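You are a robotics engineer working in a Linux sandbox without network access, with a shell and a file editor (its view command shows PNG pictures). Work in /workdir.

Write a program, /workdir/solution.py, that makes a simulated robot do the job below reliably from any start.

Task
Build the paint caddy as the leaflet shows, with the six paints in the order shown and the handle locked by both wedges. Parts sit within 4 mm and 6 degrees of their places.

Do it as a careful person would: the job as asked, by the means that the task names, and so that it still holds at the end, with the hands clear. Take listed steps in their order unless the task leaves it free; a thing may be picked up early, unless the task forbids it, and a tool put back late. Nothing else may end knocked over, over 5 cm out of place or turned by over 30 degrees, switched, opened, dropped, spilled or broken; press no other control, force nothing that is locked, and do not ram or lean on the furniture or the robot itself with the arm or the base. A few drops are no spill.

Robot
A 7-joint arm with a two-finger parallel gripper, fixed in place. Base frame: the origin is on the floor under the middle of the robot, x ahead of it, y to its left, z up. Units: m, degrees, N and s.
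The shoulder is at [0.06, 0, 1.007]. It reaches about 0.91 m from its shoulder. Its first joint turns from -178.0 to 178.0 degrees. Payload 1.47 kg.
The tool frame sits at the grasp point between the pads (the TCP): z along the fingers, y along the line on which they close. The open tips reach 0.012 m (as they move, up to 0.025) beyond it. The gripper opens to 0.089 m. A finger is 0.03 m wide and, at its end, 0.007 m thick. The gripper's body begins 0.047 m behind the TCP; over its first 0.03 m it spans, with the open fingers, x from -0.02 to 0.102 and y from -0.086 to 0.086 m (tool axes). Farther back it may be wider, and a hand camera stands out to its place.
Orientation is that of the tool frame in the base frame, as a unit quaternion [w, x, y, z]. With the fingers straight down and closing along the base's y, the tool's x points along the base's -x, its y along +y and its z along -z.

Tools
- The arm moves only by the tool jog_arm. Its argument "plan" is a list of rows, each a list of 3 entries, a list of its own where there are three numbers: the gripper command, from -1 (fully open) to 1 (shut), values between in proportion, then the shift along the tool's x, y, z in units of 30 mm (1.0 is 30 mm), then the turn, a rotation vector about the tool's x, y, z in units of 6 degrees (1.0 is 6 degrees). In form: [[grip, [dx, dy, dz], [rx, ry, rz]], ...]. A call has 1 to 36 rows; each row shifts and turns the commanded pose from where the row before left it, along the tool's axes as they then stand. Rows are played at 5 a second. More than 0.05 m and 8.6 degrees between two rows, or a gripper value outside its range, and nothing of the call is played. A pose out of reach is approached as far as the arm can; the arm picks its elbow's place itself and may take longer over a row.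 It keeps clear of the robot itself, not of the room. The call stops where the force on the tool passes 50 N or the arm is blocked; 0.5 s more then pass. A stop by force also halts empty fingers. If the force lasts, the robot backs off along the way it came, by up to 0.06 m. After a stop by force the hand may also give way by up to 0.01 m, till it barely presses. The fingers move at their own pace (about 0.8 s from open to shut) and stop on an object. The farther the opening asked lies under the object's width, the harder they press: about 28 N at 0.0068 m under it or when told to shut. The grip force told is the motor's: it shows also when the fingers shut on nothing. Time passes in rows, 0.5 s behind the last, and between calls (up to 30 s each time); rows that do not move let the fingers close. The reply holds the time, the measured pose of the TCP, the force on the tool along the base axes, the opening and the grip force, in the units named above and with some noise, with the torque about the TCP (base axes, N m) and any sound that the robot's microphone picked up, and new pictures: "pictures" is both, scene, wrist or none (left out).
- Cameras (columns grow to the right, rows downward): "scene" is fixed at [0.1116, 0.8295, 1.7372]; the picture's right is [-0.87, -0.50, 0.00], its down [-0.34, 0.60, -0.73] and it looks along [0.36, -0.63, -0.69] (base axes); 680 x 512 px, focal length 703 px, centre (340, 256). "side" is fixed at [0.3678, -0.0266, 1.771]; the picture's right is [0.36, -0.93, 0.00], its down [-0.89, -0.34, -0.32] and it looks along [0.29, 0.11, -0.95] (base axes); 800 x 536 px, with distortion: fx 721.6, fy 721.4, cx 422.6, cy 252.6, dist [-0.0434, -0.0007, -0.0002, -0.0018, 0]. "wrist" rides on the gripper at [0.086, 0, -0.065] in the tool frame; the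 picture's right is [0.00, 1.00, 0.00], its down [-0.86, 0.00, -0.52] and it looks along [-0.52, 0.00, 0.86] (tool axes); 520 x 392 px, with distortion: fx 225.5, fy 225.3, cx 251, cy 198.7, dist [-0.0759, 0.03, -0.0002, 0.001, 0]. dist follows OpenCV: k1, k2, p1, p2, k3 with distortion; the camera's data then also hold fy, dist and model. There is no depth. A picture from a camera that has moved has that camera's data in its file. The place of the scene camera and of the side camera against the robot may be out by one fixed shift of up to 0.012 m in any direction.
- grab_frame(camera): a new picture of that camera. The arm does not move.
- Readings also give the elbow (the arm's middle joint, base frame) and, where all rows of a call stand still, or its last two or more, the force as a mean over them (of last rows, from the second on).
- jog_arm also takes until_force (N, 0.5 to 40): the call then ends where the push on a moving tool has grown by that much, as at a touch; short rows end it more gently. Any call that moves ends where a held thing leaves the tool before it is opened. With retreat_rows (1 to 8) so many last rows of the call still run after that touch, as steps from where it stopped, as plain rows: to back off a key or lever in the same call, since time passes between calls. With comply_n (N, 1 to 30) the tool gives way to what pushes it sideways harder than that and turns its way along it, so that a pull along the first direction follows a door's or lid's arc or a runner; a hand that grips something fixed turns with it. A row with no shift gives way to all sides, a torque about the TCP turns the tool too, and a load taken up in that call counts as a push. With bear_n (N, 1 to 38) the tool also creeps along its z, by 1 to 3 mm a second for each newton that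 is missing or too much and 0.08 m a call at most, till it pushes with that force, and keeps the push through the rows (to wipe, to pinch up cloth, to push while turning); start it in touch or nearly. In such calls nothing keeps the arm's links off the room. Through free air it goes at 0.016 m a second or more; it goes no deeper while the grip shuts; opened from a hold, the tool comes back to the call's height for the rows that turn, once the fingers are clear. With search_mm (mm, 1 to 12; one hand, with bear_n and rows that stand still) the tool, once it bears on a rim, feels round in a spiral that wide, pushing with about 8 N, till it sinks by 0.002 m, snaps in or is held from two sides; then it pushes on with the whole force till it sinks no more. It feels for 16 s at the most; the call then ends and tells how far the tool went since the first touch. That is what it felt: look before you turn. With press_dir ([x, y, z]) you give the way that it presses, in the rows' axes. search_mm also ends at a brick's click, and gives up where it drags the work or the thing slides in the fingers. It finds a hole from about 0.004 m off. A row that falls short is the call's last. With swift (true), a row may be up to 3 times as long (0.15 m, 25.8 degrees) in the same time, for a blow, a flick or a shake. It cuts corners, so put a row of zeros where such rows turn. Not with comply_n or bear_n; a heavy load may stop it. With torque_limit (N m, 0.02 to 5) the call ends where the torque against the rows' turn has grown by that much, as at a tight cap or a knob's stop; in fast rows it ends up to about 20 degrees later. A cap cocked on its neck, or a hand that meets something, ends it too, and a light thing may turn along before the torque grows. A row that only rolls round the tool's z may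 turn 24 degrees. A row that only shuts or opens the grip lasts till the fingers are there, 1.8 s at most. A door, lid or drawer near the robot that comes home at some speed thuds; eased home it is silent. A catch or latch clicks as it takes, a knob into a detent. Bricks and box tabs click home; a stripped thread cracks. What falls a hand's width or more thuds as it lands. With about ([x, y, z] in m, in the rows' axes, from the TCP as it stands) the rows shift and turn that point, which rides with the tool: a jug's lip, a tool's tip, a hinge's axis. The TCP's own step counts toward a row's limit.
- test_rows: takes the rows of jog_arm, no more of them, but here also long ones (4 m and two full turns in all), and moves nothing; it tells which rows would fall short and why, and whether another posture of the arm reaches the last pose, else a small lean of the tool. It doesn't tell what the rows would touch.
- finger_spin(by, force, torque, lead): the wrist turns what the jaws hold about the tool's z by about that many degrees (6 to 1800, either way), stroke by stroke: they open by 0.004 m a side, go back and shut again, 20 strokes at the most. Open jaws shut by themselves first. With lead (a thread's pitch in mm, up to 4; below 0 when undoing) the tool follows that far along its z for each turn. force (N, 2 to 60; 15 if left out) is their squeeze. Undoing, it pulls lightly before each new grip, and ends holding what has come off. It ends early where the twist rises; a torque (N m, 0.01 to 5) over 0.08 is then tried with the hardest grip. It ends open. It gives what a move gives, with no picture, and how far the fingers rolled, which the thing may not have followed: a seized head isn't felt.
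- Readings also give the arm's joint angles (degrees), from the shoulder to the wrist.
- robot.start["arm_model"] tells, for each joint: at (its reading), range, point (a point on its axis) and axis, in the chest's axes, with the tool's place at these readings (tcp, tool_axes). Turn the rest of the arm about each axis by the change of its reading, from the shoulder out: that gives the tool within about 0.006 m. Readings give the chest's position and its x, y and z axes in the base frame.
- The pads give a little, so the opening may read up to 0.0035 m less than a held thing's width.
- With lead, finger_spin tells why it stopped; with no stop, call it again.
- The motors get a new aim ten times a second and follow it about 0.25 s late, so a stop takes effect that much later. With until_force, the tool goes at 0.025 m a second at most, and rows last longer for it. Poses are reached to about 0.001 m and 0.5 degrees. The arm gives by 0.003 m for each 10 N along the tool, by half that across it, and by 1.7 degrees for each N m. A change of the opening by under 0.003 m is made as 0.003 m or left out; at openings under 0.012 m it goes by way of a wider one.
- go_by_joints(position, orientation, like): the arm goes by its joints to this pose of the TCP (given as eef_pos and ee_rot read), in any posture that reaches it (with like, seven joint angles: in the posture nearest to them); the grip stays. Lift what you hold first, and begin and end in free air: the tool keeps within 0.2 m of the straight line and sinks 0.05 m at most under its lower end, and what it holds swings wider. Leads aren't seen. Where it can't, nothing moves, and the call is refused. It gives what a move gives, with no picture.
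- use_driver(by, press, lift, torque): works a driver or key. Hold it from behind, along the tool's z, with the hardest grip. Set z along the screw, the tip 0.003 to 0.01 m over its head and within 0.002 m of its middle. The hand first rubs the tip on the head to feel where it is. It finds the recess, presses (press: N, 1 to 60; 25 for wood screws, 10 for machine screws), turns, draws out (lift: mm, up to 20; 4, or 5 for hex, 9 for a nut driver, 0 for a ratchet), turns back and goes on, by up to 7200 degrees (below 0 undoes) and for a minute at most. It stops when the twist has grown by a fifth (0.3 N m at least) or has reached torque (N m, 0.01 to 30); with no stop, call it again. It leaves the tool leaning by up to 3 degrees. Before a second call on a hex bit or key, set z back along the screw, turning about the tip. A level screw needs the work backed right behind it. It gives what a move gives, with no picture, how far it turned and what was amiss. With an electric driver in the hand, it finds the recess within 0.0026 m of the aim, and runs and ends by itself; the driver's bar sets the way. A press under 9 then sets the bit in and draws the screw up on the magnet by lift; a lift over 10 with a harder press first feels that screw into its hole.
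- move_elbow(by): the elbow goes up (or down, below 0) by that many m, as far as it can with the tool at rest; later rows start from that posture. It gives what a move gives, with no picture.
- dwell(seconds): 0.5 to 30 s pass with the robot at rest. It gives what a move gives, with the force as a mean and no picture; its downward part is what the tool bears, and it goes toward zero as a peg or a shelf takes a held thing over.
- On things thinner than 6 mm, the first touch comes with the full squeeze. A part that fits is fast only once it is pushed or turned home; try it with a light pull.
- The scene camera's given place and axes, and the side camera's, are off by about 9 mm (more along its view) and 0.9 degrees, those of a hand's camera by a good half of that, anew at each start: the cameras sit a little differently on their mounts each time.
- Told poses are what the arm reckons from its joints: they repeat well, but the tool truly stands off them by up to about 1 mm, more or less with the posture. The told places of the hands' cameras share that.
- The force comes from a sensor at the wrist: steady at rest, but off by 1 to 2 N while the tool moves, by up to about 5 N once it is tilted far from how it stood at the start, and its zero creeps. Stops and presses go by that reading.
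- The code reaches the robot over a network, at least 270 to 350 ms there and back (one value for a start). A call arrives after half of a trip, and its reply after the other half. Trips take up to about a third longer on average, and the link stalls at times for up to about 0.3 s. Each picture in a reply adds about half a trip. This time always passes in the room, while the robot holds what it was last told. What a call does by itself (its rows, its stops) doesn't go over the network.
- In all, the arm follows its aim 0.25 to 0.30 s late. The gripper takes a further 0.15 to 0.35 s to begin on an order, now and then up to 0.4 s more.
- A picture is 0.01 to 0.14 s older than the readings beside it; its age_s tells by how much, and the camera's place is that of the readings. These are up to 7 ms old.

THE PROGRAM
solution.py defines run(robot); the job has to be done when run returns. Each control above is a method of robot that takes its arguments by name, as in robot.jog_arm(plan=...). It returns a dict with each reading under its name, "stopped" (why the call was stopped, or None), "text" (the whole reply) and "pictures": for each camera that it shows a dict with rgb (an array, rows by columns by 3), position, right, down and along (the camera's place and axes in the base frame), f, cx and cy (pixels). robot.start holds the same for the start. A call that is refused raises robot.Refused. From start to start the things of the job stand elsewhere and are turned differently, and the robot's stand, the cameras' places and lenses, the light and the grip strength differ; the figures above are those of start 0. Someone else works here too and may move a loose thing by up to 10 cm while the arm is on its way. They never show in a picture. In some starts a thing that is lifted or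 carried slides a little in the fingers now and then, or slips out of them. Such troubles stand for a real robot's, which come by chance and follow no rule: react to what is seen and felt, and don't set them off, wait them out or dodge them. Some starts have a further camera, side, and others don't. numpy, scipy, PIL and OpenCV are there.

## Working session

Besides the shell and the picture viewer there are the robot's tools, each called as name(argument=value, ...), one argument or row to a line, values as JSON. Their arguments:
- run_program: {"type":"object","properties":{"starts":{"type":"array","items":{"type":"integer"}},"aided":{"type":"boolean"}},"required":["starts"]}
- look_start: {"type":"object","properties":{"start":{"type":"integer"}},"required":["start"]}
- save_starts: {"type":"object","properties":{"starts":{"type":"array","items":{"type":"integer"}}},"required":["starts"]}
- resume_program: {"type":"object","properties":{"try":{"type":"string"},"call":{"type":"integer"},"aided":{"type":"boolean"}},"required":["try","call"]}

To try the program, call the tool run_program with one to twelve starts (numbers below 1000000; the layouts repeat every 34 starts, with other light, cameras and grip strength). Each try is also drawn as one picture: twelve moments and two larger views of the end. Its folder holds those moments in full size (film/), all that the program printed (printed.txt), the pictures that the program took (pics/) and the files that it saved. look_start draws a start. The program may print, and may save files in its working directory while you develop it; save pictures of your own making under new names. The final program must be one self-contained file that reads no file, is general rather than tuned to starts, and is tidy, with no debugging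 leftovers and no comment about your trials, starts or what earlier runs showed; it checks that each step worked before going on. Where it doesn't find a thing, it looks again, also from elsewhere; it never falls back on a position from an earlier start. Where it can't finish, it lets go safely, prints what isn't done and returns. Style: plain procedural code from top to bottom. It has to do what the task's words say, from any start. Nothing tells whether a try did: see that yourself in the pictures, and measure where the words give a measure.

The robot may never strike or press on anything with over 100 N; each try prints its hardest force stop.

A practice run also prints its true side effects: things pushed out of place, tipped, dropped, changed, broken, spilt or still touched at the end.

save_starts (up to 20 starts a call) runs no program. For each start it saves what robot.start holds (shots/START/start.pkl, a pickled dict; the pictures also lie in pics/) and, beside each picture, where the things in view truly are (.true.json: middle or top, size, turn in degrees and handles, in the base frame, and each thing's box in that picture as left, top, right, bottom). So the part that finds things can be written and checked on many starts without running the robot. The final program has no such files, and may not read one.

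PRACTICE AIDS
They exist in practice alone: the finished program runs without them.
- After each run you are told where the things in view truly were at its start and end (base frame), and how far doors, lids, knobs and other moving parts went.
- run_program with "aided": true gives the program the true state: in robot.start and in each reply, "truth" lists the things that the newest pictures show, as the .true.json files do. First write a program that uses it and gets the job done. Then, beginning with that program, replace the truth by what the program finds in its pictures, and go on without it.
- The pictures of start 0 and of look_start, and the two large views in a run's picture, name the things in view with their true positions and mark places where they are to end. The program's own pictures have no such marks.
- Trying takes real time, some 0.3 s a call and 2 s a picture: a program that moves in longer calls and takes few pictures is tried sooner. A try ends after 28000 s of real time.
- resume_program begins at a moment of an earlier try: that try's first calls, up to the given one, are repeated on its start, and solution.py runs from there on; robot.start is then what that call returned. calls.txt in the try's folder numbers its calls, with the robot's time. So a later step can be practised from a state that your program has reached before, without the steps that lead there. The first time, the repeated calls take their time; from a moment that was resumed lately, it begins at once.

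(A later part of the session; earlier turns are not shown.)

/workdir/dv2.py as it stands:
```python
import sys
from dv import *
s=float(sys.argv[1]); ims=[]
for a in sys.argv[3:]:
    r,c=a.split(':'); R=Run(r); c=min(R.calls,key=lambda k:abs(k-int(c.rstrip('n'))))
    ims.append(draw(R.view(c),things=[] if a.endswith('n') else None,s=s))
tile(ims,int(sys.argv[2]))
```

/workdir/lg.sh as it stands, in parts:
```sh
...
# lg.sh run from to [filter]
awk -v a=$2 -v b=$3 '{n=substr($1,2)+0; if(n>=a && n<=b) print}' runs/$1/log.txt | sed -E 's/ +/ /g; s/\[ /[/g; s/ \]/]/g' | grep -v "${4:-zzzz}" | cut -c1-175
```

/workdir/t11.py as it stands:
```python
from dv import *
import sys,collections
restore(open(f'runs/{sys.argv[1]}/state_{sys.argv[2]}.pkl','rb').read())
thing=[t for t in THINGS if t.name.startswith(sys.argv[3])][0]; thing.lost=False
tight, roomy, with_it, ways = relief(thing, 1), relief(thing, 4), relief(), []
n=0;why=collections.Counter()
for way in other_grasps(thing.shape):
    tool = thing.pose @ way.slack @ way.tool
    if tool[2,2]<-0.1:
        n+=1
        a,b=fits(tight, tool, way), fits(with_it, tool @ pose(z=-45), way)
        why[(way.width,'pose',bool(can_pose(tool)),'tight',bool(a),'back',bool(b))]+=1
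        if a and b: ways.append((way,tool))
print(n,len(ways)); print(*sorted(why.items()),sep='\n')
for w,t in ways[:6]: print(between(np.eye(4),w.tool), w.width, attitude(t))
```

run_program(
  starts=[1,16,19,21,25,33,2,6,11,14,17,20],
  aided=true,
)

```text
start 1: the program ran to its end; ended at 1559 s after 598 calls; force stops 0; side effects: none; picture: runs/029_start1/film.png
truly, at the start (base frame, m): caddy side middle [0.647, 0.315, 0.774], turned -90.0 degrees; caddy side middle [0.702, 0.315, 0.774], turned -90.0 degrees; caddy divider middle [0.757, 0.315, 0.774], turned -90.0 degrees; bottle deck middle [0.725, -0.195, 0.762], turned -90.0 degrees; sealed red paint middle [0.612, -0.265, 0.799], turned -82.0 degrees; sealed orange paint middle [0.542, -0.125, 0.799], turned -104.0 degrees; sealed yellow paint middle [0.612, -0.195, 0.799], turned -70.0 degrees; sealed green paint middle [0.542, -0.265, 0.799], turned -95.0 degrees; sealed blue paint middle [0.612, -0.125, 0.799], turned -78.0 degrees; sealed purple paint middle [0.542, -0.195, 0.799], turned -108.0 degrees; caddy handle middle [0.552, 0.06, 0.765], turned -90.0 degrees; handle wedge middle [0.557, 0.275, 0.778], turned -90.0 degrees; handle wedge middle [0.557, 0.35, 0.778], turned -90.0 degrees
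truly, at the end (base frame, m): caddy side middle [0.646, 0.06, 0.783], turned -90.0 degrees; caddy side middle [0.74, 0.06, 0.783], turned -90.0 degrees; caddy divider middle [0.692, 0.061, 0.783], turned -90.0 degrees; bottle deck middle [0.692, 0.06, 0.812], turned 89.0 degrees; sealed red paint middle [0.67, 0.115, 0.808], turned -78.0 degrees; sealed orange paint middle [0.669, 0.059, 0.808], turned -104.0 degrees; sealed yellow paint middle [0.667, 0.006, 0.808], turned -65.0 degrees; sealed green paint middle [0.717, 0.114, 0.808], turned -104.0 degrees; sealed blue paint middle [0.716, 0.061, 0.808], turned -94.0 degrees; sealed purple paint middle [0.714, 0.007, 0.808], turned -108.0 degrees; caddy handle middle [0.692, 0.06, 0.905], turned -91.0 degrees; handle wedge middle [0.691, -0.039, 0.914], turned -90.0 degrees; handle wedge middle [0.693, 0.16, 0.914], turned -91.0 degrees; caddy base middle [0.692, 0.06, 0.836], turned -90.0 degrees; paint caddy work board middle [0.647, 0.06, 0.757], turned -90.0 degrees; paint caddy leaflet middle [0.932, 0.027, 0.873], turned -89.0 degrees
#94 divider: injected drop; #160 deck: injected drop; #239 green paint: injected drop; #291 blue paint: injected drop; #366 red paint: injected drop; #439 yellow paint: injected drop; #525 handle: it jams in the windows; #598 The caddy is built.
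left: []

start 16: the program ran to its end; ended at 1106 s after 419 calls; force stops 0; side effects: none; picture: runs/029_start16/film.png
truly, at the start (base frame, m): caddy side middle [0.647, 0.315, 0.774], turned -90.0 degrees; caddy side middle [0.702, 0.315, 0.774], turned -90.0 degrees; caddy divider middle [0.757, 0.315, 0.774], turned -90.0 degrees; bottle deck middle [0.725, -0.195, 0.762], turned -90.0 degrees; sealed red paint middle [0.612, -0.265, 0.799], turned -82.0 degrees; sealed orange paint middle [0.542, -0.125, 0.799], turned -104.0 degrees; sealed yellow paint middle [0.612, -0.195, 0.799], turned -70.0 degrees; sealed green paint middle [0.542, -0.265, 0.799], turned -95.0 degrees; sealed blue paint middle [0.612, -0.125, 0.799], turned -78.0 degrees; sealed purple paint middle [0.542, -0.195, 0.799], turned -108.0 degrees; caddy handle middle [0.552, 0.06, 0.765], turned -90.0 degrees; handle wedge middle [0.557, 0.275, 0.778], turned -90.0 degrees; handle wedge middle [0.557, 0.35, 0.778], turned -90.0 degrees; paint caddy work board middle [0.647, 0.06, 0.757], turned -90.0 degrees; caddy base middle [0.692, 0.06, 0.836], turned -90.0 degrees
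truly, at the end (base frame, m): caddy side middle [0.646, 0.061, 0.783], turned -90.0 degrees; caddy side middle [0.74, 0.061, 0.783], turned -90.0 degrees; caddy divider middle [0.693, 0.061, 0.783], turned -90.0 degrees; bottle deck middle [0.693, 0.061, 0.812], turned -90.0 degrees; sealed red paint middle [0.612, -0.265, 0.799], turned -82.0 degrees; sealed orange paint middle [0.542, -0.125, 0.799], turned -104.0 degrees; sealed yellow paint middle [0.612, -0.195, 0.799], turned -70.0 degrees; sealed green paint middle [0.716, 0.115, 0.808], turned -99.0 degrees; sealed blue paint middle [0.716, 0.061, 0.808], turned -88.0 degrees; sealed purple paint middle [0.572, 0.075, 0.766], turned 170.0 degrees; caddy handle middle [0.541, 0.06, 0.765], turned -98.0 degrees; handle wedge middle [0.557, 0.275, 0.778], turned -90.0 degrees; handle wedge middle [0.557, 0.35, 0.778], turned -90.0 degrees; caddy base middle [0.693, 0.061, 0.836], turned -90.0 degrees; paint caddy work board middle [0.647, 0.06, 0.757], turned -90.0 degrees
 fingers; #326 purple paint: injected drop; #341 purple paint: there is no way to stand it up; #354 purple paint: there is no way to stand it up; #367 purple paint: there is no way to stand it up; #380 purple paint: there is no way to stand it up; #393 purple paint: there is no way to stand it up; #406 purple paint: there is no way to stand it up; #419 purple paint: there is no way to stand it up; #419 Not done: purple paint, red paint, orange paint, yellow paint, handle, left wedge, right wedge
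left: ['purple paint', 'red paint', 'orange paint', 'yellow paint', 'handle', 'left wedge', 'right wedge']

start 19: the program ran to its end; ended at 1955 s after 752 calls; force stops 0; side effects: none; picture: runs/029_start19/film.png
truly, at the start (base frame, m): caddy side middle [0.647, 0.315, 0.774], turned -90.0 degrees; caddy side middle [0.702, 0.315, 0.774], turned -90.0 degrees; caddy divider middle [0.757, 0.315, 0.774], turned -90.0 degrees; bottle deck middle [0.725, -0.195, 0.762], turned -90.0 degrees; sealed red paint middle [0.612, -0.265, 0.799], turned -82.0 degrees; sealed orange paint middle [0.542, -0.125, 0.799], turned -104.0 degrees; sealed yellow paint middle [0.612, -0.195, 0.799], turned -70.0 degrees; sealed green paint middle [0.542, -0.265, 0.799], turned -95.0 degrees; sealed blue paint middle [0.612, -0.125, 0.799], turned -78.0 degrees; sealed purple paint middle [0.542, -0.195, 0.799], turned -108.0 degrees; caddy handle middle [0.552, 0.06, 0.765], turned -90.0 degrees; handle wedge middle [0.557, 0.275, 0.778], turned -90.0 degrees; handle wedge middle [0.557, 0.35, 0.778], turned -90.0 degrees
truly, at the end (base frame, m): caddy side middle [0.645, 0.059, 0.783], turned -90.0 degrees; caddy side middle [0.739, 0.058, 0.783], turned -90.0 degrees; caddy divider middle [0.692, 0.059, 0.783], turned -90.0 degrees; bottle deck middle [0.692, 0.059, 0.812], turned -90.0 degrees; sealed red paint middle [0.669, 0.112, 0.808], turned -82.0 degrees; sealed orange paint middle [0.67, 0.058, 0.808], turned -100.0 degrees; sealed yellow paint middle [0.669, 0.005, 0.808], turned -67.0 degrees; sealed green paint middle [0.716, 0.112, 0.808], turned 101.0 degrees; sealed blue paint middle [0.716, 0.058, 0.808], turned -78.0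 degrees; sealed purple paint middle [0.714, 0.005, 0.808], turned -146.0 degrees; caddy handle middle [0.692, 0.059, 0.905], turned -90.0 degrees; handle wedge middle [0.691, -0.04, 0.914], turned -90.0 degrees; handle wedge middle [0.692, 0.158, 0.914], turned -90.0 degrees; caddy base middle [0.692, 0.059, 0.836], turned -90.0 degrees; paint caddy work board middle [0.647, 0.06, 0.757], turned -90.0 degrees; paint caddy leaflet middle [0.931, 0.098, 0.873], turned -87.0 degrees
#56 back side: injected drop; #177 green paint: injected drop; #233 green paint: it slipped out of the fingers; #258 green paint: the fingers have missed it; #350 purple paint: injected drop; #405 purple paint: the fingers have missed it; #430 purple paint: the fingers have missed it; #576 handle: it is not where it was; #644 handle: injected drop; #685 left wedge: it is not where it was; #752 The caddy is built.
left: []

start 21: the program ran to its end; ended at 2580 s after 1002 calls; force stops 0; side effects: none; picture: runs/029_start21/film.png
truly, at the start (base frame, m): caddy side middle [0.697, 0.215, 0.774], turned -90.0 degrees; caddy side middle [0.752, 0.215, 0.774], turned -90.0 degrees; caddy divider middle [0.807, 0.215, 0.774], turned -90.0 degrees; bottle deck middle [0.775, -0.295, 0.762], turned -90.0 degrees; sealed red paint middle [0.662, -0.365, 0.799], turned -82.0 degrees; sealed orange paint middle [0.592, -0.225, 0.799], turned -104.0 degrees; sealed yellow paint middle [0.662, -0.295, 0.799], turned -70.0 degrees; sealed green paint middle [0.592, -0.365, 0.799], turned -95.0 degrees; sealed blue paint middle [0.662, -0.225, 0.799], turned -78.0 degrees; sealed purple paint middle [0.592, -0.295, 0.799], turned -108.0 degrees; caddy handle middle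 [0.602, -0.04, 0.765], turned -90.0 degrees; handle wedge middle [0.607, 0.175, 0.778], turned -90.0 degrees; handle wedge middle [0.607, 0.25, 0.778], turned -90.0 degrees
truly, at the end (base frame, m): caddy side middle [0.696, -0.041, 0.783], turned -90.0 degrees; caddy side middle [0.79, -0.041, 0.783], turned -90.0 degrees; caddy divider middle [0.743, -0.041, 0.783], turned -90.0 degrees; bottle deck middle [0.743, -0.04, 0.812], turned -90.0 degrees; sealed red paint middle [0.72, 0.014, 0.808], turned -82.0 degrees; sealed orange paint middle [0.72, -0.04, 0.808], turned -104.0 degrees; sealed yellow paint middle [0.72, -0.094, 0.808], turned -59.0 degrees; sealed green paint middle [0.768, 0.014, 0.808], turned -126.0 degrees; sealed blue paint middle [0.766, -0.041, 0.808], turned -78.0 degrees; sealed purple paint middle [0.768, -0.094, 0.808], turned -107.0 degrees; caddy handle middle [0.743, -0.022, 0.905], turned -90.0 degrees; handle wedge middle [0.607, 0.175, 0.778], turned -90.0 degrees; handle wedge middle [0.606, 0.249, 0.778], turned 90.0 degrees; caddy base middle [0.743, -0.041, 0.836], turned -90.0 degrees; paint caddy work board middle [0.697, -0.04, 0.757], turned -90.0 degrees
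#32 front side: injected drop; #197 green paint: injected drop; #288 purple paint: injected drop; #387 yellow paint: injected drop; #503 left wedge: injected drop; #522 left wedge: the hand does not get round it; #537 left wedge: there is no way to stand it up; #668 left wedge: it does not go in; #747 left wedge: it does not go in; #834 left wedge: it does not go in; #913 left wedge: it does not go in; #992 left wedge: it does not go in; #1002 Not done: left wedge, right wedge
left: ['left wedge', 'right wedge']

start 25: the program ran to its end; ended at 748 s after 282 calls; force stops 0; side effects: none; picture: runs/029_start25/film.png
truly, at the start (base frame, m): caddy side middle [0.597, 0.415, 0.774], turned -90.0 degrees; caddy side middle [0.652, 0.415, 0.774], turned -90.0 degrees; caddy divider middle [0.707, 0.415, 0.774], turned -90.0 degrees; bottle deck middle [0.675, -0.095, 0.762], turned -90.0 degrees; sealed red paint middle [0.562, -0.165, 0.799], turned -82.0 degrees; sealed orange paint middle [0.492, -0.025, 0.799], turned -104.0 degrees; sealed yellow paint middle [0.562, -0.095, 0.799], turned -70.0 degrees; sealed green paint middle [0.492, -0.165, 0.799], turned -95.0 degrees; sealed blue paint middle [0.562, -0.025, 0.799], turned -78.0 degrees; sealed purple paint middle [0.492, -0.095, 0.799], turned -108.0 degrees; caddy handle middle [0.502, 0.16, 0.765], turned -90.0 degrees; handle wedge middle [0.507, 0.375, 0.778], turned -90.0 degrees; handle wedge middle [0.507, 0.45, 0.778], turned -90.0 degrees
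truly, at the end (base frame, m): caddy side middle [0.595, 0.16, 0.783], turned -90.0 degrees; caddy side middle [0.689, 0.16, 0.783], turned -90.0 degrees; caddy divider middle [0.634, 0.41, 0.761], turned -90.0 degrees; bottle deck middle [0.675, -0.095, 0.762], turned -90.0 degrees; sealed red paint middle [0.562, -0.165, 0.799], turned -82.0 degrees; sealed orange paint middle [0.492, -0.025, 0.799], turned -104.0 degrees; sealed yellow paint middle [0.562, -0.095, 0.799], turned -70.0 degrees; sealed green paint middle [0.492, -0.165, 0.799], turned -95.0 degrees; sealed blue paint middle [0.562, -0.025, 0.799], turned -78.0 degrees; sealed purple paint middle [0.492, -0.095, 0.799], turned -108.0 degrees; caddy handle middle [0.502, 0.16, 0.765], turned -90.0 degrees; handle wedge middle [0.507, 0.375, 0.778], turned -90.0 degrees; handle wedge middle [0.507, 0.45, 0.778], turned -90.0 degrees; caddy base middle [0.642, 0.16, 0.836], turned -90.0 degrees; paint caddy work board middle [0.597, 0.16, 0.757], turned -90.0 degrees
ted drop; #181 divider: injected drop; #196 divider: there is no way to stand it up; #215 divider: the hand does not get round it; #230 divider: there is no way to stand it up; #243 divider: there is no way to stand it up; #256 divider: there is no way to stand it up; #269 divider: there is no way to stand it up; #282 divider: there is no way to stand it up; #282 Not done: divider, deck, green paint, blue paint, purple paint, red paint, orange paint, yellow paint, handle, left wedge, right wedge
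left: ['divider', 'deck', 'green paint', 'blue paint', 'purple paint', 'red paint', 'orange paint', 'yellow paint', 'handle', 'left wedge', 'right wedge']

start 33: the program ran to its end; ended at 1706 s after 657 calls; force stops 0; side effects: none; picture: runs/029_start33/film.png
truly, at the start (base frame, m): caddy side middle [0.547, 0.415, 0.774], turned -90.0 degrees; caddy side middle [0.602, 0.415, 0.774], turned -90.0 degrees; caddy divider middle [0.657, 0.415, 0.774], turned -90.0 degrees; bottle deck middle [0.625, -0.095, 0.762], turned -90.0 degrees; sealed red paint middle [0.512, -0.165, 0.799], turned -82.0 degrees; sealed orange paint middle [0.442, -0.025, 0.799], turned -104.0 degrees; sealed yellow paint middle [0.512, -0.095, 0.799], turned -70.0 degrees; sealed green paint middle [0.442, -0.165, 0.799], turned -95.0 degrees; sealed blue paint middle [0.512, -0.025, 0.799], turned -78.0 degrees; sealed purple paint middle [0.442, -0.095, 0.799], turned -108.0 degrees; caddy handle middle [0.452, 0.16, 0.765], turned -90.0 degrees; handle wedge middle [0.457, 0.375, 0.778], turned -90.0 degrees; handle wedge middle [0.457, 0.45, 0.778], turned -90.0 degrees; caddy base middle [0.592, 0.16, 0.836], turned -90.0 degrees; paint caddy work board middle [0.547, 0.16, 0.757], turned -90.0 degrees
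truly, at the end (base frame, m): caddy side middle [0.545, 0.161, 0.783], turned -90.0 degrees; caddy side middle [0.638, 0.16, 0.783], turned -90.0 degrees; caddy divider middle [0.591, 0.16, 0.783], turned -90.0 degrees; bottle deck middle [0.591, 0.161, 0.812], turned 90.0 degrees; sealed red paint middle [0.568, 0.215, 0.808], turned -82.0 degrees; sealed orange paint middle [0.568, 0.162, 0.808], turned -104.0 degrees; sealed yellow paint middle [0.567, 0.107, 0.808], turned -50.0 degrees; sealed green paint middle [0.614, 0.215, 0.808], turned -96.0 degrees; sealed blue paint middle [0.615, 0.161, 0.808], turned -78.0 degrees; sealed purple paint middle [0.616, 0.107, 0.808], turned -108.0 degrees; caddy handle middle [0.591, 0.162, 0.905], turned -90.0 degrees; handle wedge middle [0.59, 0.062, 0.914], turned -90.0 degrees; handle wedge middle [0.591, 0.261, 0.914], turned 90.0 degrees; caddy base middle [0.591, 0.161, 0.836], turned -90.0 degrees; paint caddy work board middle [0.547, 0.16, 0.757], turned -90.0 degrees; paint caddy leaflet middle [0.89, 0.171, 0.873], turned -93.0 degrees
#57 back side: injected drop; #147 deck: injected drop; #169 deck: the hand does not get round it; #190 deck: the hand does not get round it; #382 yellow paint: injected drop; #494 left wedge: injected drop; #576 left wedge: it does not go in; #657 The caddy is built.
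left: []

start 2: the program ran to its end; ended at 1395 s after 529 calls; force stops 0; side effects: none; picture: runs/029_start2/film.png
truly, at the start (base frame, m): caddy side middle [0.697, 0.215, 0.774], turned -90.0 degrees; caddy side middle [0.752, 0.215, 0.774], turned -90.0 degrees; caddy divider middle [0.807, 0.215, 0.774], turned -90.0 degrees; bottle deck middle [0.775, -0.295, 0.762], turned -90.0 degrees; sealed red paint middle [0.662, -0.365, 0.799], turned -82.0 degrees; sealed orange paint middle [0.592, -0.225, 0.799], turned -104.0 degrees; sealed yellow paint middle [0.662, -0.295, 0.799], turned -70.0 degrees; sealed green paint middle [0.592, -0.365, 0.799], turned -95.0 degrees; sealed blue paint middle [0.662, -0.225, 0.799], turned -78.0 degrees; sealed purple paint middle [0.592, -0.295, 0.799], turned -108.0 degrees; caddy handle middle [0.602, -0.04, 0.765], turned -90.0 degrees; handle wedge middle [0.607, 0.175, 0.778], turned -90.0 degrees; handle wedge middle [0.607, 0.25, 0.778], turned -90.0 degrees
truly, at the end (base frame, m): caddy side middle [0.694, -0.039, 0.783], turned -90.0 degrees; caddy side middle [0.788, -0.039, 0.783], turned -90.0 degrees; caddy divider middle [0.741, -0.039, 0.783], turned -90.0 degrees; bottle deck middle [0.741, -0.039, 0.812], turned -90.0 degrees; sealed red paint middle [0.719, 0.014, 0.808], turned -82.0 degrees; sealed orange paint middle [0.718, -0.04, 0.808], turned -104.0 degrees; sealed yellow paint middle [0.719, -0.093, 0.808], turned -63.0 degrees; sealed green paint middle [0.764, 0.015, 0.808], turned -96.0 degrees; sealed blue paint middle [0.766, -0.039, 0.808], turned -78.0 degrees; sealed purple paint middle [0.765, -0.093, 0.808], turned -108.0 degrees; caddy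 handle middle [0.741, -0.04, 0.905], turned -91.0 degrees; handle wedge middle [0.74, -0.139, 0.914], turned -90.0 degrees; handle wedge middle [0.741, 0.059, 0.914], turned -91.0 degrees; caddy base middle [0.741, -0.04, 0.836], turned -90.0 degrees; paint caddy work board middle [0.697, -0.04, 0.757], turned -90.0 degrees; paint caddy leaflet middle [1.022, -0.147, 0.873], turned -100.0 degrees
#109 divider: injected drop; #316 red paint: injected drop; #389 yellow paint: injected drop; #529 The caddy is built.
left: []

start 6: the program ran to its end; ended at 1693 s after 642 calls; force stops 0; side effects: none; picture: runs/029_start6/film.png
truly, at the start (base frame, m): caddy side middle [0.547, 0.365, 0.774], turned -90.0 degrees; caddy side middle [0.602, 0.365, 0.774], turned -90.0 degrees; caddy divider middle [0.657, 0.365, 0.774], turned -90.0 degrees; bottle deck middle [0.625, -0.145, 0.762], turned -90.0 degrees; sealed red paint middle [0.512, -0.215, 0.799], turned -82.0 degrees; sealed orange paint middle [0.442, -0.075, 0.799], turned -104.0 degrees; sealed yellow paint middle [0.512, -0.145, 0.799], turned -70.0 degrees; sealed green paint middle [0.442, -0.215, 0.799], turned -95.0 degrees; sealed blue paint middle [0.512, -0.075, 0.799], turned -78.0 degrees; sealed purple paint middle [0.442, -0.145, 0.799], turned -108.0 degrees; caddy handle middle [0.452, 0.11, 0.765], turned -90.0 degrees; handle wedge middle [0.457, 0.325, 0.778], turned -90.0 degrees; handle wedge middle [0.457, 0.4, 0.778], turned -90.0 degrees; caddy base middle [0.592, 0.11, 0.836], turned -90.0 degrees; paint caddy work board middle [0.547, 0.11, 0.757], turned -90.0 degrees
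truly, at the end (base frame, m): caddy side middle [0.546, 0.109, 0.783], turned -90.0 degrees; caddy side middle [0.64, 0.109, 0.783], turned -90.0 degrees; caddy divider middle [0.593, 0.11, 0.783], turned -90.0 degrees; bottle deck middle [0.593, 0.11, 0.812], turned -90.0 degrees; sealed red paint middle [0.57, 0.164, 0.808], turned -52.0 degrees; sealed orange paint middle [0.569, 0.11, 0.808], turned -105.0 degrees; sealed yellow paint middle [0.569, 0.056, 0.808], turned -70.0 degrees; sealed green paint middle [0.616, 0.164, 0.808], turned -96.0 degrees; sealed blue paint middle [0.616, 0.109, 0.808], turned -80.0 degrees; sealed purple paint middle [0.615, 0.055, 0.808], turned -107.0 degrees; caddy handle middle [0.593, 0.109, 0.905], turned -90.0 degrees; handle wedge middle [0.592, 0.01, 0.914], turned -90.0 degrees; handle wedge middle [0.593, 0.208, 0.914], turned -91.0 degrees; caddy base middle [0.593, 0.11, 0.836], turned -90.0 degrees; paint caddy work board middle [0.547, 0.11, 0.757], turned -90.0 degrees; paint caddy leaflet middle [0.911, 0.092, 0.873], turned -109.0 degrees
#32 front side: injected drop; #107 divider: injected drop; #182 divider: there is no way to stand it up; #262 divider: the hand does not get round it; #280 divider: the arm was stopped on its way; #383 blue paint: injected drop; #456 red paint: injected drop; #642 The caddy is built.
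left: []

start 11: the program ran to its end; ended at 1273 s after 504 calls; force stops 0; side effects: none; picture: runs/029_start11/film.png
truly, at the start (base frame, m): caddy side middle [0.547, 0.365, 0.774], turned -90.0 degrees; caddy side middle [0.602, 0.365, 0.774], turned -90.0 degrees; caddy divider middle [0.657, 0.365, 0.774], turned -90.0 degrees; bottle deck middle [0.625, -0.145, 0.762], turned -90.0 degrees; sealed red paint middle [0.512, -0.215, 0.799], turned -82.0 degrees; sealed orange paint middle [0.442, -0.075, 0.799], turned -104.0 degrees; sealed yellow paint middle [0.512, -0.145, 0.799], turned -70.0 degrees; sealed green paint middle [0.442, -0.215, 0.799], turned -95.0 degrees; sealed blue paint middle [0.512, -0.075, 0.799], turned -78.0 degrees; sealed purple paint middle [0.442, -0.145, 0.799], turned -108.0 degrees; caddy handle middle [0.452, 0.11, 0.765], turned -90.0 degrees; handle wedge middle [0.457, 0.325, 0.778], turned -90.0 degrees; handle wedge middle [0.457, 0.4, 0.778], turned -90.0 degrees; caddy base middle [0.592, 0.11, 0.836], turned -90.0 degrees; paint caddy work board middle [0.547, 0.11, 0.757], turned -90.0 degrees
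truly, at the end (base frame, m): caddy side middle [0.546, 0.109, 0.783], turned -90.0 degrees; caddy side middle [0.64, 0.109, 0.783], turned -90.0 degrees; caddy divider middle [0.593, 0.11, 0.783], turned -90.0 degrees; bottle deck middle [0.594, 0.11, 0.812], turned -90.0 degrees; sealed red paint middle [0.571, 0.163, 0.808], turned -81.0 degrees; sealed orange paint middle [0.571, 0.109, 0.808], turned -104.0 degrees; sealed yellow paint middle [0.57, 0.056, 0.808], turned -69.0 degrees; sealed green paint middle [0.617, 0.163, 0.808], turned -80.0 degrees; sealed blue paint middle [0.618, 0.11, 0.808], turned -78.0 degrees; sealed purple paint middle [0.617, 0.056, 0.808], turned -108.0 degrees; caddy handle middle [0.593, 0.11, 0.905], turned -90.0 degrees; handle wedge middle [0.592, 0.011, 0.914], turned -90.0 degrees; handle wedge middle [0.592, 0.209, 0.914], turned -90.0 degrees; caddy base middle [0.593, 0.11, 0.836], turned -90.0 degrees; paint caddy work board middle [0.547, 0.11, 0.757], turned -90.0 degrees; paint caddy leaflet middle [0.893, 0.125, 0.873], turned -72.0 degrees
#32 front side: injected drop; #162 green paint: injected drop; #184 green paint: the hand does not get round it; #206 green paint: the hand does not get round it; #460 right wedge: it slipped out of the fingers; #504 The caddy is built.
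left: []

start 14: the program ran to its end; ended at 1331 s after 506 calls; force stops 0; side effects: none; picture: runs/029_start14/film.png
truly, at the start (base frame, m): caddy side middle [0.597, 0.315, 0.774], turned -90.0 degrees; caddy side middle [0.652, 0.315, 0.774], turned -90.0 degrees; caddy divider middle [0.707, 0.315, 0.774], turned -90.0 degrees; bottle deck middle [0.675, -0.195, 0.762], turned -90.0 degrees; sealed red paint middle [0.562, -0.265, 0.799], turned -82.0 degrees; sealed orange paint middle [0.492, -0.125, 0.799], turned -104.0 degrees; sealed yellow paint middle [0.562, -0.195, 0.799], turned -70.0 degrees; sealed green paint middle [0.492, -0.265, 0.799], turned -95.0 degrees; sealed blue paint middle [0.562, -0.125, 0.799], turned -78.0 degrees; sealed purple paint middle [0.492, -0.195, 0.799], turned -108.0 degrees; caddy handle middle [0.502, 0.06, 0.765], turned -90.0 degrees; handle wedge middle [0.507, 0.275, 0.778], turned -90.0 degrees; handle wedge middle [0.507, 0.35, 0.778], turned -90.0 degrees; caddy base middle [0.642, 0.06, 0.836], turned -90.0 degrees; paint caddy work board middle [0.597, 0.06, 0.757], turned -90.0 degrees
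truly, at the end (base frame, m): caddy side middle [0.595, 0.06, 0.783], turned -90.0 degrees; caddy side middle [0.689, 0.06, 0.783], turned -90.0 degrees; caddy divider middle [0.642, 0.06, 0.783], turned -90.0 degrees; bottle deck middle [0.643, 0.059, 0.812], turned -90.0 degrees; sealed red paint middle [0.619, 0.114, 0.808], turned -82.0 degrees; sealed orange paint middle [0.619, 0.058, 0.808], turned -102.0 degrees; sealed yellow paint middle [0.62, 0.006, 0.808], turned -69.0 degrees; sealed green paint middle [0.667, 0.114, 0.808], turned -140.0 degrees; sealed blue paint middle [0.667, 0.06, 0.808], turned -78.0 degrees; sealed purple paint middle [0.666, 0.006, 0.808], turned -108.0 degrees; caddy handle middle [0.615, -0.177, 0.758], turned -91.0 degrees; handle wedge middle [0.507, 0.275, 0.778], turned -90.0 degrees; handle wedge middle [0.507, 0.35, 0.778], turned -90.0 degrees; caddy base middle [0.642, 0.06, 0.836], turned -90.0 degrees; paint caddy work board middle [0.597, 0.06, 0.757], turned -90.0 degrees; paint caddy leaflet middle [0.932, -0.04, 0.873], turned -95.0 degrees
 injected drop; #169 green paint: injected drop; #194 green paint: the fingers have missed it; #413 handle: it slipped out of the fingers; #428 handle: there is no way to stand it up; #441 handle: there is no way to stand it up; #454 handle: there is no way to stand it up; #467 handle: there is no way to stand it up; #480 handle: there is no way to stand it up; #493 handle: there is no way to stand it up; #506 handle: there is no way to stand it up; #506 Not done: handle, left wedge, right wedge
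left: ['handle', 'left wedge', 'right wedge']

start 17: the program ran to its end; ended at 1427 s after 534 calls; force stops 0; side effects: none; picture: runs/029_start17/film.png
truly, at the start (base frame, m): caddy side middle [0.647, 0.365, 0.774], turned -90.0 degrees; caddy side middle [0.702, 0.365, 0.774], turned -90.0 degrees; caddy divider middle [0.757, 0.365, 0.774], turned -90.0 degrees; bottle deck middle [0.725, -0.145, 0.762], turned -90.0 degrees; sealed red paint middle [0.612, -0.215, 0.799], turned -82.0 degrees; sealed orange paint middle [0.542, -0.075, 0.799], turned -104.0 degrees; sealed yellow paint middle [0.612, -0.145, 0.799], turned -70.0 degrees; sealed green paint middle [0.542, -0.215, 0.799], turned -95.0 degrees; sealed blue paint middle [0.612, -0.075, 0.799], turned -78.0 degrees; sealed purple paint middle [0.542, -0.145, 0.799], turned -108.0 degrees; caddy handle middle [0.552, 0.11, 0.765], turned -90.0 degrees; handle wedge middle [0.557, 0.325, 0.778], turned -90.0 degrees; handle wedge middle [0.557, 0.4, 0.778], turned -90.0 degrees; caddy base middle [0.692, 0.11, 0.836], turned -90.0 degrees; paint caddy work board middle [0.647, 0.11, 0.757], turned -90.0 degrees
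truly, at the end (base frame, m): caddy side middle [0.645, 0.109, 0.783], turned -90.0 degrees; caddy side middle [0.739, 0.11, 0.783], turned -90.0 degrees; caddy divider middle [0.692, 0.111, 0.783], turned -90.0 degrees; bottle deck middle [0.692, 0.11, 0.812], turned -90.0 degrees; sealed red paint middle [0.666, 0.164, 0.808], turned -63.0 degrees; sealed orange paint middle [0.668, 0.11, 0.808], turned -104.0 degrees; sealed yellow paint middle [0.67, 0.057, 0.808], turned -70.0 degrees; sealed green paint middle [0.714, 0.165, 0.808], turned -96.0 degrees; sealed blue paint middle [0.715, 0.111, 0.808], turned -78.0 degrees; sealed purple paint middle [0.714, 0.057, 0.808], turned -108.0 degrees; caddy handle middle [0.692, 0.11, 0.905], turned -90.0 degrees; handle wedge middle [0.691, 0.01, 0.914], turned -90.0 degrees; handle wedge middle [0.692, 0.209, 0.914], turned -90.0 degrees; caddy base middle [0.692, 0.11, 0.836], turned -90.0 degrees; paint caddy work board middle [0.647, 0.11, 0.757], turned -90.0 degrees; paint caddy leaflet middle [0.982, 0.053, 0.873], turned -82.0 degrees
#98 divider: injected drop; #165 deck: injected drop; #187 deck: the hand does not get round it; #335 red paint: injected drop; #534 The caddy is built.
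left: []

start 20: the program ran to its end; ended at 2580 s after 981 calls; force stops 0; side effects: none; picture: runs/029_start20/film.png
truly, at the start (base frame, m): caddy side middle [0.647, 0.265, 0.774], turned -90.0 degrees; caddy side middle [0.702, 0.265, 0.774], turned -90.0 degrees; caddy divider middle [0.757, 0.265, 0.774], turned -90.0 degrees; bottle deck middle [0.725, -0.245, 0.762], turned -90.0 degrees; sealed red paint middle [0.612, -0.315, 0.799], turned -82.0 degrees; sealed orange paint middle [0.542, -0.175, 0.799], turned -104.0 degrees; sealed yellow paint middle [0.612, -0.245, 0.799], turned -70.0 degrees; sealed green paint middle [0.542, -0.315, 0.799], turned -95.0 degrees; sealed blue paint middle [0.612, -0.175, 0.799], turned -78.0 degrees; sealed purple paint middle [0.542, -0.245, 0.799], turned -108.0 degrees; caddy handle middle [0.552, 0.01, 0.765], turned -90.0 degrees; handle wedge middle [0.557, 0.225, 0.778], turned -90.0 degrees; handle wedge middle [0.557, 0.3, 0.778], turned -90.0 degrees; paint caddy work board middle [0.647, 0.01, 0.757], turned -90.0 degrees; caddy base middle [0.692, 0.01, 0.836], turned -90.0 degrees
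truly, at the end (base frame, m): caddy side middle [0.645, 0.01, 0.783], turned -90.0 degrees; caddy side middle [0.739, 0.01, 0.783], turned -90.0 degrees; caddy divider middle [0.691, 0.01, 0.783], turned -90.0 degrees; bottle deck middle [0.691, 0.01, 0.812], turned -90.0 degrees; sealed red paint middle [0.668, 0.064, 0.808], turned -82.0 degrees; sealed orange paint middle [0.668, 0.012, 0.808], turned -103.0 degrees; sealed yellow paint middle [0.668, -0.044, 0.808], turned -70.0 degrees; sealed green paint middle [0.713, 0.064, 0.808], turned -96.0 degrees; sealed blue paint middle [0.715, 0.01, 0.808], turned -78.0 degrees; sealed purple paint middle [0.715, -0.044, 0.808], turned 81.0 degrees; caddy handle middle [0.692, 0.009, 0.905], turned -90.0 degrees; handle wedge middle [0.691, -0.09, 0.914], turned -90.0 degrees; handle wedge middle [0.691, 0.108, 0.914], turned -90.0 degrees; caddy base middle [0.692, 0.01, 0.836], turned -90.0 degrees; paint caddy work board middle [0.647, 0.01, 0.757], turned -90.0 degrees; paint caddy leaflet middle [0.997, -0.09, 0.873], turned -97.0 degrees
not where it was; #273 back side: the hand does not get round it; #304 back side: it is not where it was; #335 back side: it is not where it was; #441 deck: injected drop; #588 purple paint: injected drop; #609 purple paint: the hand does not get round it; #630 purple paint: the hand does not get round it; #651 purple paint: the hand does not get round it; #783 handle: it is not where it was; #871 left wedge: injected drop; #915 left wedge: it slipped out of the fingers; #981 The caddy is built.
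left: []
```

```bash
cd /workdir && for s in 16 25 14; do echo == $s; grep "NOTE\|TAKE\|PUT\|SETTLED\|INJECT\|SHORT\|STOPPED" runs/029_start$s/log.txt | sed -E 's/ +/ /g' | cut -c1-190 | tail -22 | head -12; done; python t11.py 029_start16 341 purple | head -12; python t11.py 029_start25 243 divider| head -14;  python t11.py 029_start14 428 handle| head -14; python dv2.py 1 3 029_start16:335 029_start16:337 029_start25:237 029_start25:239 029_start14:422 029_start14:424
```

```text
== 16
#275 t734 STOPPED stopped in row 4: the held thing left the tool; the commanded pose is now the measured one [-13.3, 22.3, 0.9, 102.5, -0.4, 55.0, -12.2]
#275 t734 NOTE blue paint: it slipped out of the fingers
#290 t762 SETTLED mid [ -80.05 -186.89 50.17] rot [ -0. 0. -112.99] slant 0 height 0.011793623172865919
#290 t762 TAKE blue paint tool [ 0. 0. 104. 180. 0. 0.] w 25.5 46 slack 0.0 att [-0. 0. 7.05]
#312 t830 TAKE purple paint tool [ 0. 0. 104. 127.28 127.28 0. ] w 25.5 46 slack 0.0 att [-0. 0. 89.94]
#325 t864 INJECT [-91.02 -59.7 33.56 -0.08 -0.33 -0.04]
#326 t868 NOTE purple paint: injected drop
#341 t897 SETTLED mid [-121.56 14.05 17.36] rot [-79.36 -58.8 -71.84] slant 90 height None
#341 t897 NOTE purple paint: there is no way to stand it up
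#354 t932 SETTLED mid [-121.61 14.11 17.82] rot [-75.83 -67.27 -79.31] slant 90 height None
#354 t932 NOTE purple paint: there is no way to stand it up
#367 t967 SETTLED mid [-121.57 14.07 17.79] rot [-79.59 -59.77 -72.41] slant 91 height None
== 25
#138 t364 PUT back side [-15.1 252.15 -0.08 -0. -0. 0.07] att [15.03 0. 90.01]
#142 t376 TAKE back side tool [ 0. 0. 44. 127.28 127.28 0. ] w 6 26 slack 0.0 att [ 0.01 0. 90.01]
#167 t447 TAKE divider tool [ -0. -2.89 57.46 -110.4 -110.4 -29.58] w 6 22.0 slack 0.0 att [30. -0.01 89.98]
#179 t473 PUT divider [-14.59 252.49 -0.35 -0. -0. 0.01] att [29.84 0.01 90.01]
#180 t477 INJECT [ 24.2 249.1 30.38 -0. -0.16 -0.04]
#181 t479 NOTE divider: injected drop
#196 t509 SETTLED mid [ -7.66 250.58 13.33] rot [-103.71 -0.06 -147.01] slant 70 height None
#196 t509 NOTE divider: there is no way to stand it up
#209 t546 SETTLED mid [ -9.33 249.82 16.95] rot [-114.8 0.76 -137.7 ] slant 80 height None
#209 t546 TAKE divider tool [ 20.38 68. 25.1 69.28 -69.28 -69.28] w 50 57 slack 0.0 att [ 0.86 -10.36 90.09]
#215 t572 NOTE divider: the hand does not get round it
#230 t602 SETTLED mid [ -9.39 250.05 16.62] rot [-114.55 0.34 -138.28] slant 79 height None
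== 14
#303 t802 TAKE purple paint tool [ 0. 0. 104. 127.28 127.28 0. ] w 25.5 46 slack 0.0 att [ 0.01 -0. 90.08]
#327 t862 TAKE red paint tool [ 0. 0. 104. 127.28 -127.28 -0. ] w 25.5 46 slack 0.0 att [ 0.01 -0. -89.92]
#352 t931 TAKE orange paint tool [ 0. 0. 104. 180. 0. 0.] w 25.5 46 slack 0.0 att [ 0.01 -0. 0.08]
#376 t988 TAKE yellow paint tool [ 0. 0. 104. 127.28 127.28 0. ] w 25.5 46 slack 0.0 att [ 0.01 -0. 90.08]
#400 t1048 TAKE handle tool [ 0. -25. 18. 127.28 -127.28 -0. ] w 18 36 slack 0.0 att [ 0. -0. -89.96]
#413 t1089 STOPPED stopped in row 28: the held thing left the tool; the commanded pose is now the measured one [-13.2, 30.0, -6.9, 86.2, 3.9, 64.0, 69.0]
#413 t1089 NOTE handle: it slipped out of the fingers
#428 t1117 SETTLED mid [ -27.73 -237.38 10.13] rot [ -1.28 -89.37 -1.36] slant 89 height None
#428 t1117 NOTE handle: there is no way to stand it up
#441 t1151 SETTLED mid [ -27.98 -237.68 10.21] rot [ -1.27 -89.92 -1.38] slant 90 height None
#441 t1151 NOTE handle: there is no way to stand it up
#454 t1187 SETTLED mid [ -27.75 -237.61 9.93] rot [126.3 -1.99 126.77] slant 90 height None
1152 0
((25.5, 'pose', False, 'tight', False, 'back', False), 134)
((25.5, 'pose', True, 'tight', False, 'back', False), 130)
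((25.5, 'pose', True, 'tight', False, 'back', True), 84)
((34, 'pose', False, 'tight', False, 'back', False), 230)
((34, 'pose', True, 'tight', False, 'back', False), 318)
((34, 'pose', True, 'tight', False, 'back', True), 256)
3360 0
((6, 'pose', False, 'tight', False, 'back', False), 2854)
((6, 'pose', True, 'tight', False, 'back', False), 362)
((50, 'pose', False, 'tight', False, 'back', False), 30)
((50, 'pose', True, 'tight', False, 'back', False), 19)
((50, 'pose', True, 'tight', False, 'back', True), 95)
96 42
((12, 'pose', True, 'tight', False, 'back', False), 18)
((12, 'pose', True, 'tight', False, 'back', True), 34)
((12, 'pose', True, 'tight', True, 'back', False), 2)
((12, 'pose', True, 'tight', True, 'back', True), 42)
[ 27.92  -2.     6.   -79.33 -50.54  50.54] 12 [25.06 -0.   88.51]
[ 27.92  -2.     6.    55.59 -87.26 -87.26] 12 [ 25.06  -0.   -91.49]
[ 27.92  -2.     6.    55.59 -87.26 -87.26] 12 [ 25.06  -0.   -91.49]
[ 27.92  -2.     6.   -79.33 -50.54  50.54] 12 [25.06 -0.   88.51]
[ 27.92  23.     6.   -79.33 -50.54  50.54] 12 [25.06 -0.   88.51]
[ 27.92 -23.     6.    79.33 -50.54 -50.54] 12 [-24.93   1.17 -91.21]
```

View /workdir/pics/a.png

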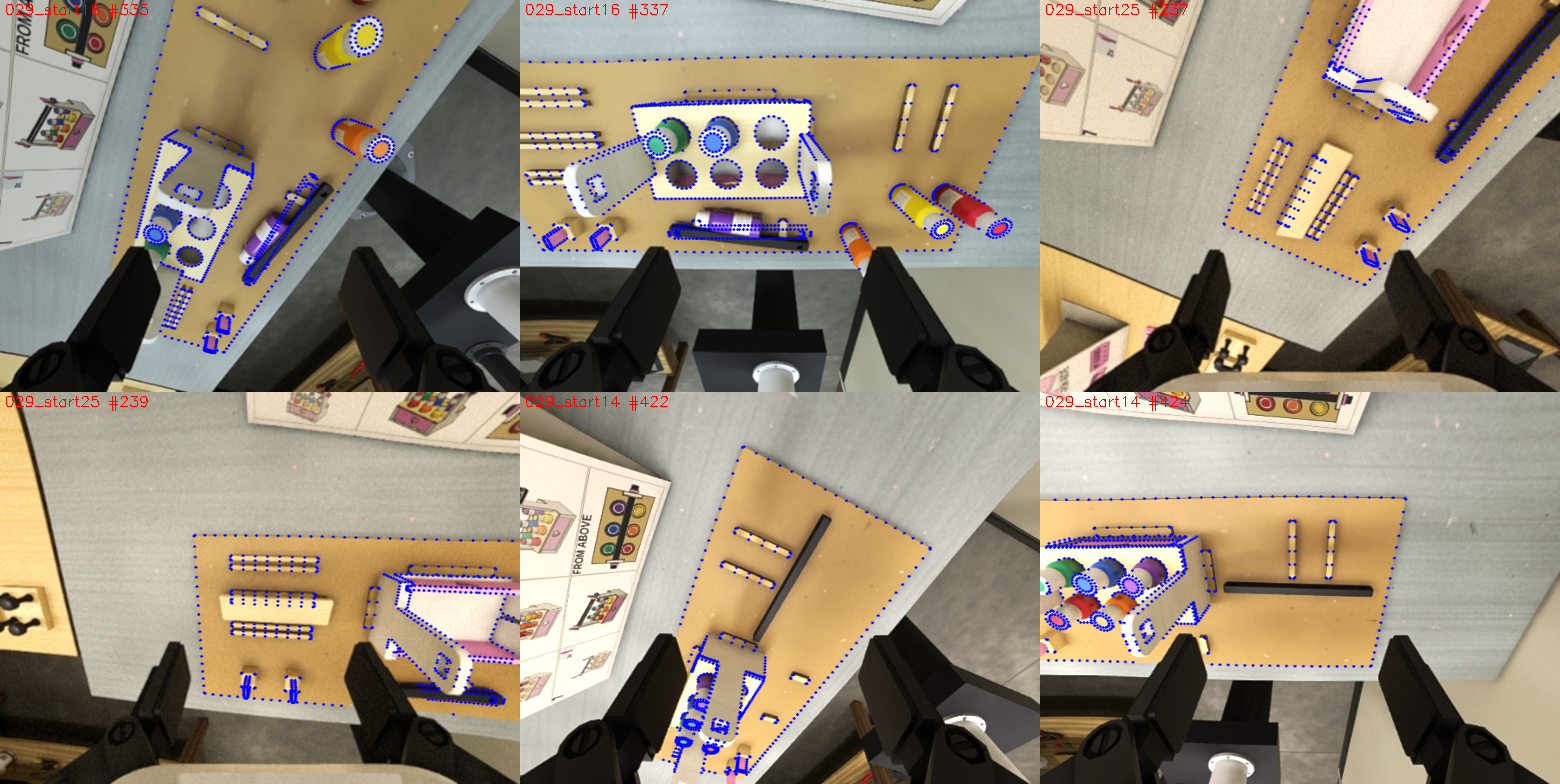

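```bash
cd /workdir && for s in 19 14 11 20 33 17 6; do echo == $s; grep -B16 "does not get round\|have missed" runs/029_start$s/log.txt | grep "TAKE\|shut\|move\|NOTE\|fit" | awk '/TAKE/{t=$0;f="";m="";s=""} /fit/{f=$0} /move/{m=$0} /shut/{s=$0} /get round|missed/{print t; print "     " m; print "     " f; print "     " s, $0}' | sed -E 's/ +/ /g; s/\[ /[/g; s/t[0-9]+ //g' | cut -c1-150; done
```

```text
== 19
#248 TAKE green paint tool [15.81 0. 90.63 155.88 0. -90. ] w 25.5 38.5 slack 0.0 att [-30.44 -1.91 -87.75]
 #254 move ok [-97.09 168.78 32.73 -22.23 -24.17 -85.48] err [0.21 0.47 0.75 -0.08 -0.14 -0.04] F [0.0, 0.1, 0.0] [0.0, -0.01, 0.01]
 #255 fit green paint [0.93 0.06 0.06 0.2 -1.28 0. ] sup 0.83 [-92.41 78.9 18.26 -67.79 -71.95 -67.22]
 #257 shut 33.9 27.6 [-0.3, 0.0, 0.2] #258 NOTE green paint: the fingers have missed it
#395 TAKE purple paint tool [15.16 0. 94.2 166.3 0. -68.88] w 25.5 38.5 slack 0.0 att [44.49 -3.34 90.92]
 #401 move ok [-157.01 -342.19 32.5 32.29 -38.2 85.83] err [0.31 0.98 0.78 0.04 0.02 -0.14] F [0.3, 0.2, 0.1] [-0.09, 0.02, 0.05]
 #402 fit purple paint [-0.49 -0.24 0.08 -0.13 0.37 -0. ] sup 0.82 [-155.66 -248.86 17.19 66.62 -72.07 71.54]
 #404 shut 32.0 28.3 [0.4, 0.6, 0.0] #405 NOTE purple paint: the fingers have missed it
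#420 TAKE purple paint tool [15.16 0. 94.2 -0. -135. -0. ] w 25.5 38.5 slack 0.0 att [44.73 -2.7 -89.25]
 #426 move ok [-157.26 -342.57 32.77 37.26 32.94 -84.13] err [-0.2 -0.65 0.65 -0.18 -0.08 0.06] F [0.2, 0.3, -0.2] [-0.06, 0.01, 0.05]
 #427 fit purple paint [-0.88 0.37 0.03 0.21 0.72 0. ] sup 0.85 [-156.78 -249.02 16.92 67.11 -70.96 71.67]
 #429 shut 32.0 28.0 [0.5, 0.4, -0.2] #430 NOTE purple paint: the fingers have missed it
== 14
#184 TAKE green paint tool [21.07 -5.65 90.63 -15.69 -119.2 -9.06] w 25.5 38.5 slack 0.0 att [-16.5 28.64 3.45]
 #190 move ok [-23.09 -207.33 37.39 -15.39 28.97 2.86] err [0.34 -0.32 0.96 0.07 0.22 -0.08] F [-0.2, 0.3, -0.4] [-0.03, 0.0, 0.02]
 #191 fit green paint [0.29 0. -0.07 -0. -0.09 -0. ] sup 0.81 [-112.45 -223.12 17.86 -123.79 -6.18 -123.11]
 #193 shut 31.3 26.3 [-0.6, -0.2, -0.6] #194 NOTE green paint: the fingers have missed it
== 11
#177 TAKE green paint tool [12.34 0. 46.12 -0. -150. -0. ] w 34 47 slack 0.0 att [-3.37 11.35 -5.95]
 #183 move ok [-99.4 -49.65 51.19 -4.14 11.27 -6. ] err [0.05 0.05 1.46 -0.25 -0.02 0.01] F [0.2, 0.1, -0.4] [-0.02, 0.05, 0.0]
 #184 fit green paint [-0.01 -0.01 -0.33 -0.04 -0.24 -0.02] sup 0.79 [-120.55 -50.76 9.6 61.31 3.25 161.91]
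 #184 NOTE green paint: the hand does not get round it
#199 TAKE green paint tool [11.92 3.19 46.12 19.6 -148.89 5.25] w 34 47 slack 0.0 att [5.52 12.82 8.17]
 #205 move ok [-100.63 -53.64 52.02 6.55 12.31 7.8 ] err [-0.18 0.18 0.34 0.03 0.09 0.21] F [1.3, 0.4, 0.7] [-0.05, 0.08, 0.03]
 #206 fit green paint [0.02 0.14 -0.02 0.18 -0.1 -0.01] sup 0.77 [-122.61 -50.98 10.15 63.74 2.1 163.49]
 #206 NOTE green paint: the hand does not get round it
== 20
#266 TAKE back side tool [-0. -0.93 62.21 -119.27 -119.27 -15.7 ] w 6 54.0 slack -20.0 att [-19.35 -67.89 -100.53]
 #272 move ok [-84.74 0.76 82.41 45.5 -65.64 -86.57] err [0.08 0.49 0.71 -0.12 -0.06 0.13] F [1.1, -0.3, -0.5] [0.0, -0.01, 0.0]
 #273 fit back side [-0.18 -0.08 0.15 -0.11 0.88 0.08] sup 0.56 [-26.54 0.09 63.56 -128.61 -0.25 125.48]
 #273 NOTE back side: the hand does not get round it
#603 TAKE purple paint tool [4.8 0. 109.59 169.14 0. -61.56] w 25.5 41.5 slack 0.0 att [5.23 -36.78 7.2 ]
 #609 move STOP [-172.44 -73.46 46.18 2.83 -36.63 7.08] err [0.88 0.66 -0.1 -0.12 -0.3 -0.03] F [1.6, -0.4, -0.6] [0.07, 0.06, 0.06]
 #607 fit purple paint [-0.26 0.02 -0.02 0.07 0.13 -0. ] sup 0.89 [-68.19 -58.71 15.98 5.53 -76.86 5.98]
 #609 NOTE purple paint: the hand does not get round it
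#624 TAKE purple paint tool [4.64 1.24 109.59 163.09 21.47 -59.36] w 25.5 41.5 slack 0.0 att [-6.72 -38. 14.53]
 #630 move STOP [-173.59 -67.23 47.76 -11.42 -37.13 13.97] err [1.17 0.55 -0.02 0.04 -0.16 0.09] F [1.0, -0.9, -0.3] [0.05, 0.06, 0.01]
 #628 fit purple paint [0.47 -0.14 -0.09 -0.03 -0.34 -0. ] sup 0.90 [-68.5 -57.32 16.28 3.75 -76.74 5.52]
 #630 NOTE purple paint: the hand does not get round it
#645 TAKE purple paint tool [1.2 0.32 109.15 173.26 22.81 -30.55] w 25.5 41.5 slack 0.0 att [-0.01 -57.45 19.62]
 #651 move STOP [-176.01 -69.16 44.31 -9.68 -56.93 17.98] err [-0.08 -0.87 -0.02 0.12 -0.33 0.07] F [1.3, -0.4, -1.5] [0.05, -0.08, 0.05]
 #649 fit purple paint [0.72 -0.25 0.04 0.04 -0.39 -0. ] sup 0.91 [-67.78 -57.51 16.91 3.37 -76.84 7.47]
 #651 NOTE purple paint: the hand does not get round it
== 33
#162 TAKE deck tool [0. 54.59 22.04 120.95 -120.95 12.71] w 24.4 39.4 slack 0.0 att [39.76 20.42 39.55]
 #168 move ok [30.22 -162.74 53.49 45.18 5.85 37.58] err [0.04 -0.37 0.54 0.06 -0.1 -0.09] F [-0.8, 0.1, -0.8] [0.06, -0.06, -0.07]
 #169 fit deck [-0.38 -0.04 -0.06 0.01 -0.06 0.04] sup 0.70 [59.27 -114.49 37.31 50.29 -21.25 126.45]
 #169 NOTE deck: the hand does not get round it
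#184 TAKE deck tool [0. 54.59 22.04 120.95 120.95 -12.71] w 24.4 39.4 slack 0.0 att [39.33 19. -141.3 ]
 #190 move STOP [32.89 -163.49 55.51 -5.89 56.27 -132.87] err [-0.36 0.19 0.06 -0.07 -0.25 0.09] F [-0.5, 0.2, -1.0] [0.07, -0.03, -0.04]
 #188 fit deck [-0.06 0.13 -0.22 -0.13 0.05 0.04] sup 0.78 [61.2 -113.17 36.38 48.58 -21.22 125.9 ]
 #190 NOTE deck: the hand does not get round it
== 17
#180 TAKE deck tool [-0. -0.59 22.04 -120.95 120.95 12.71] w 24.4 39.4 slack 0.0 att [-16.25 1.22 -97.04]
 #186 move ok [10.99 -0.43 122.89 -13.38 -12.58 -96.33] err [0.45 0.45 1.41 -0.21 0.01 -0.15] F [0.3, -1.3, 1.6] [-0.01, 0.05, -0.05]
 #187 fit deck [0.14 -0.22 -0.07 -0.02 -0.07 0.04] sup 0.76 [10.66 -9.77 104.47 -28.28 0.97 -7.05]
 #187 NOTE deck: the hand does not get round it
== 6
#255 TAKE divider tool [-0. -68. 53.04 127.28 -127.28 -0. ] w 6 22.0 slack 0.0 att [-0.3 29.49 89.87]
 #261 move ok [-94.55 163.25 52.03 23.38 23.76 87.55] err [-0.24 0.93 0.5 -0.24 0.23 0.08] F [-0.5, 1.4, 0.1] [-0.17, -0.05, 0.11]
 #262 fit divider [-0.9 -0.15 0.31 -0.13 1.12 0.06] sup 0.44 [-120.87 95.26 7.49 45.38 0.48 174.17]
 #262 NOTE divider: the hand does not get round it
```

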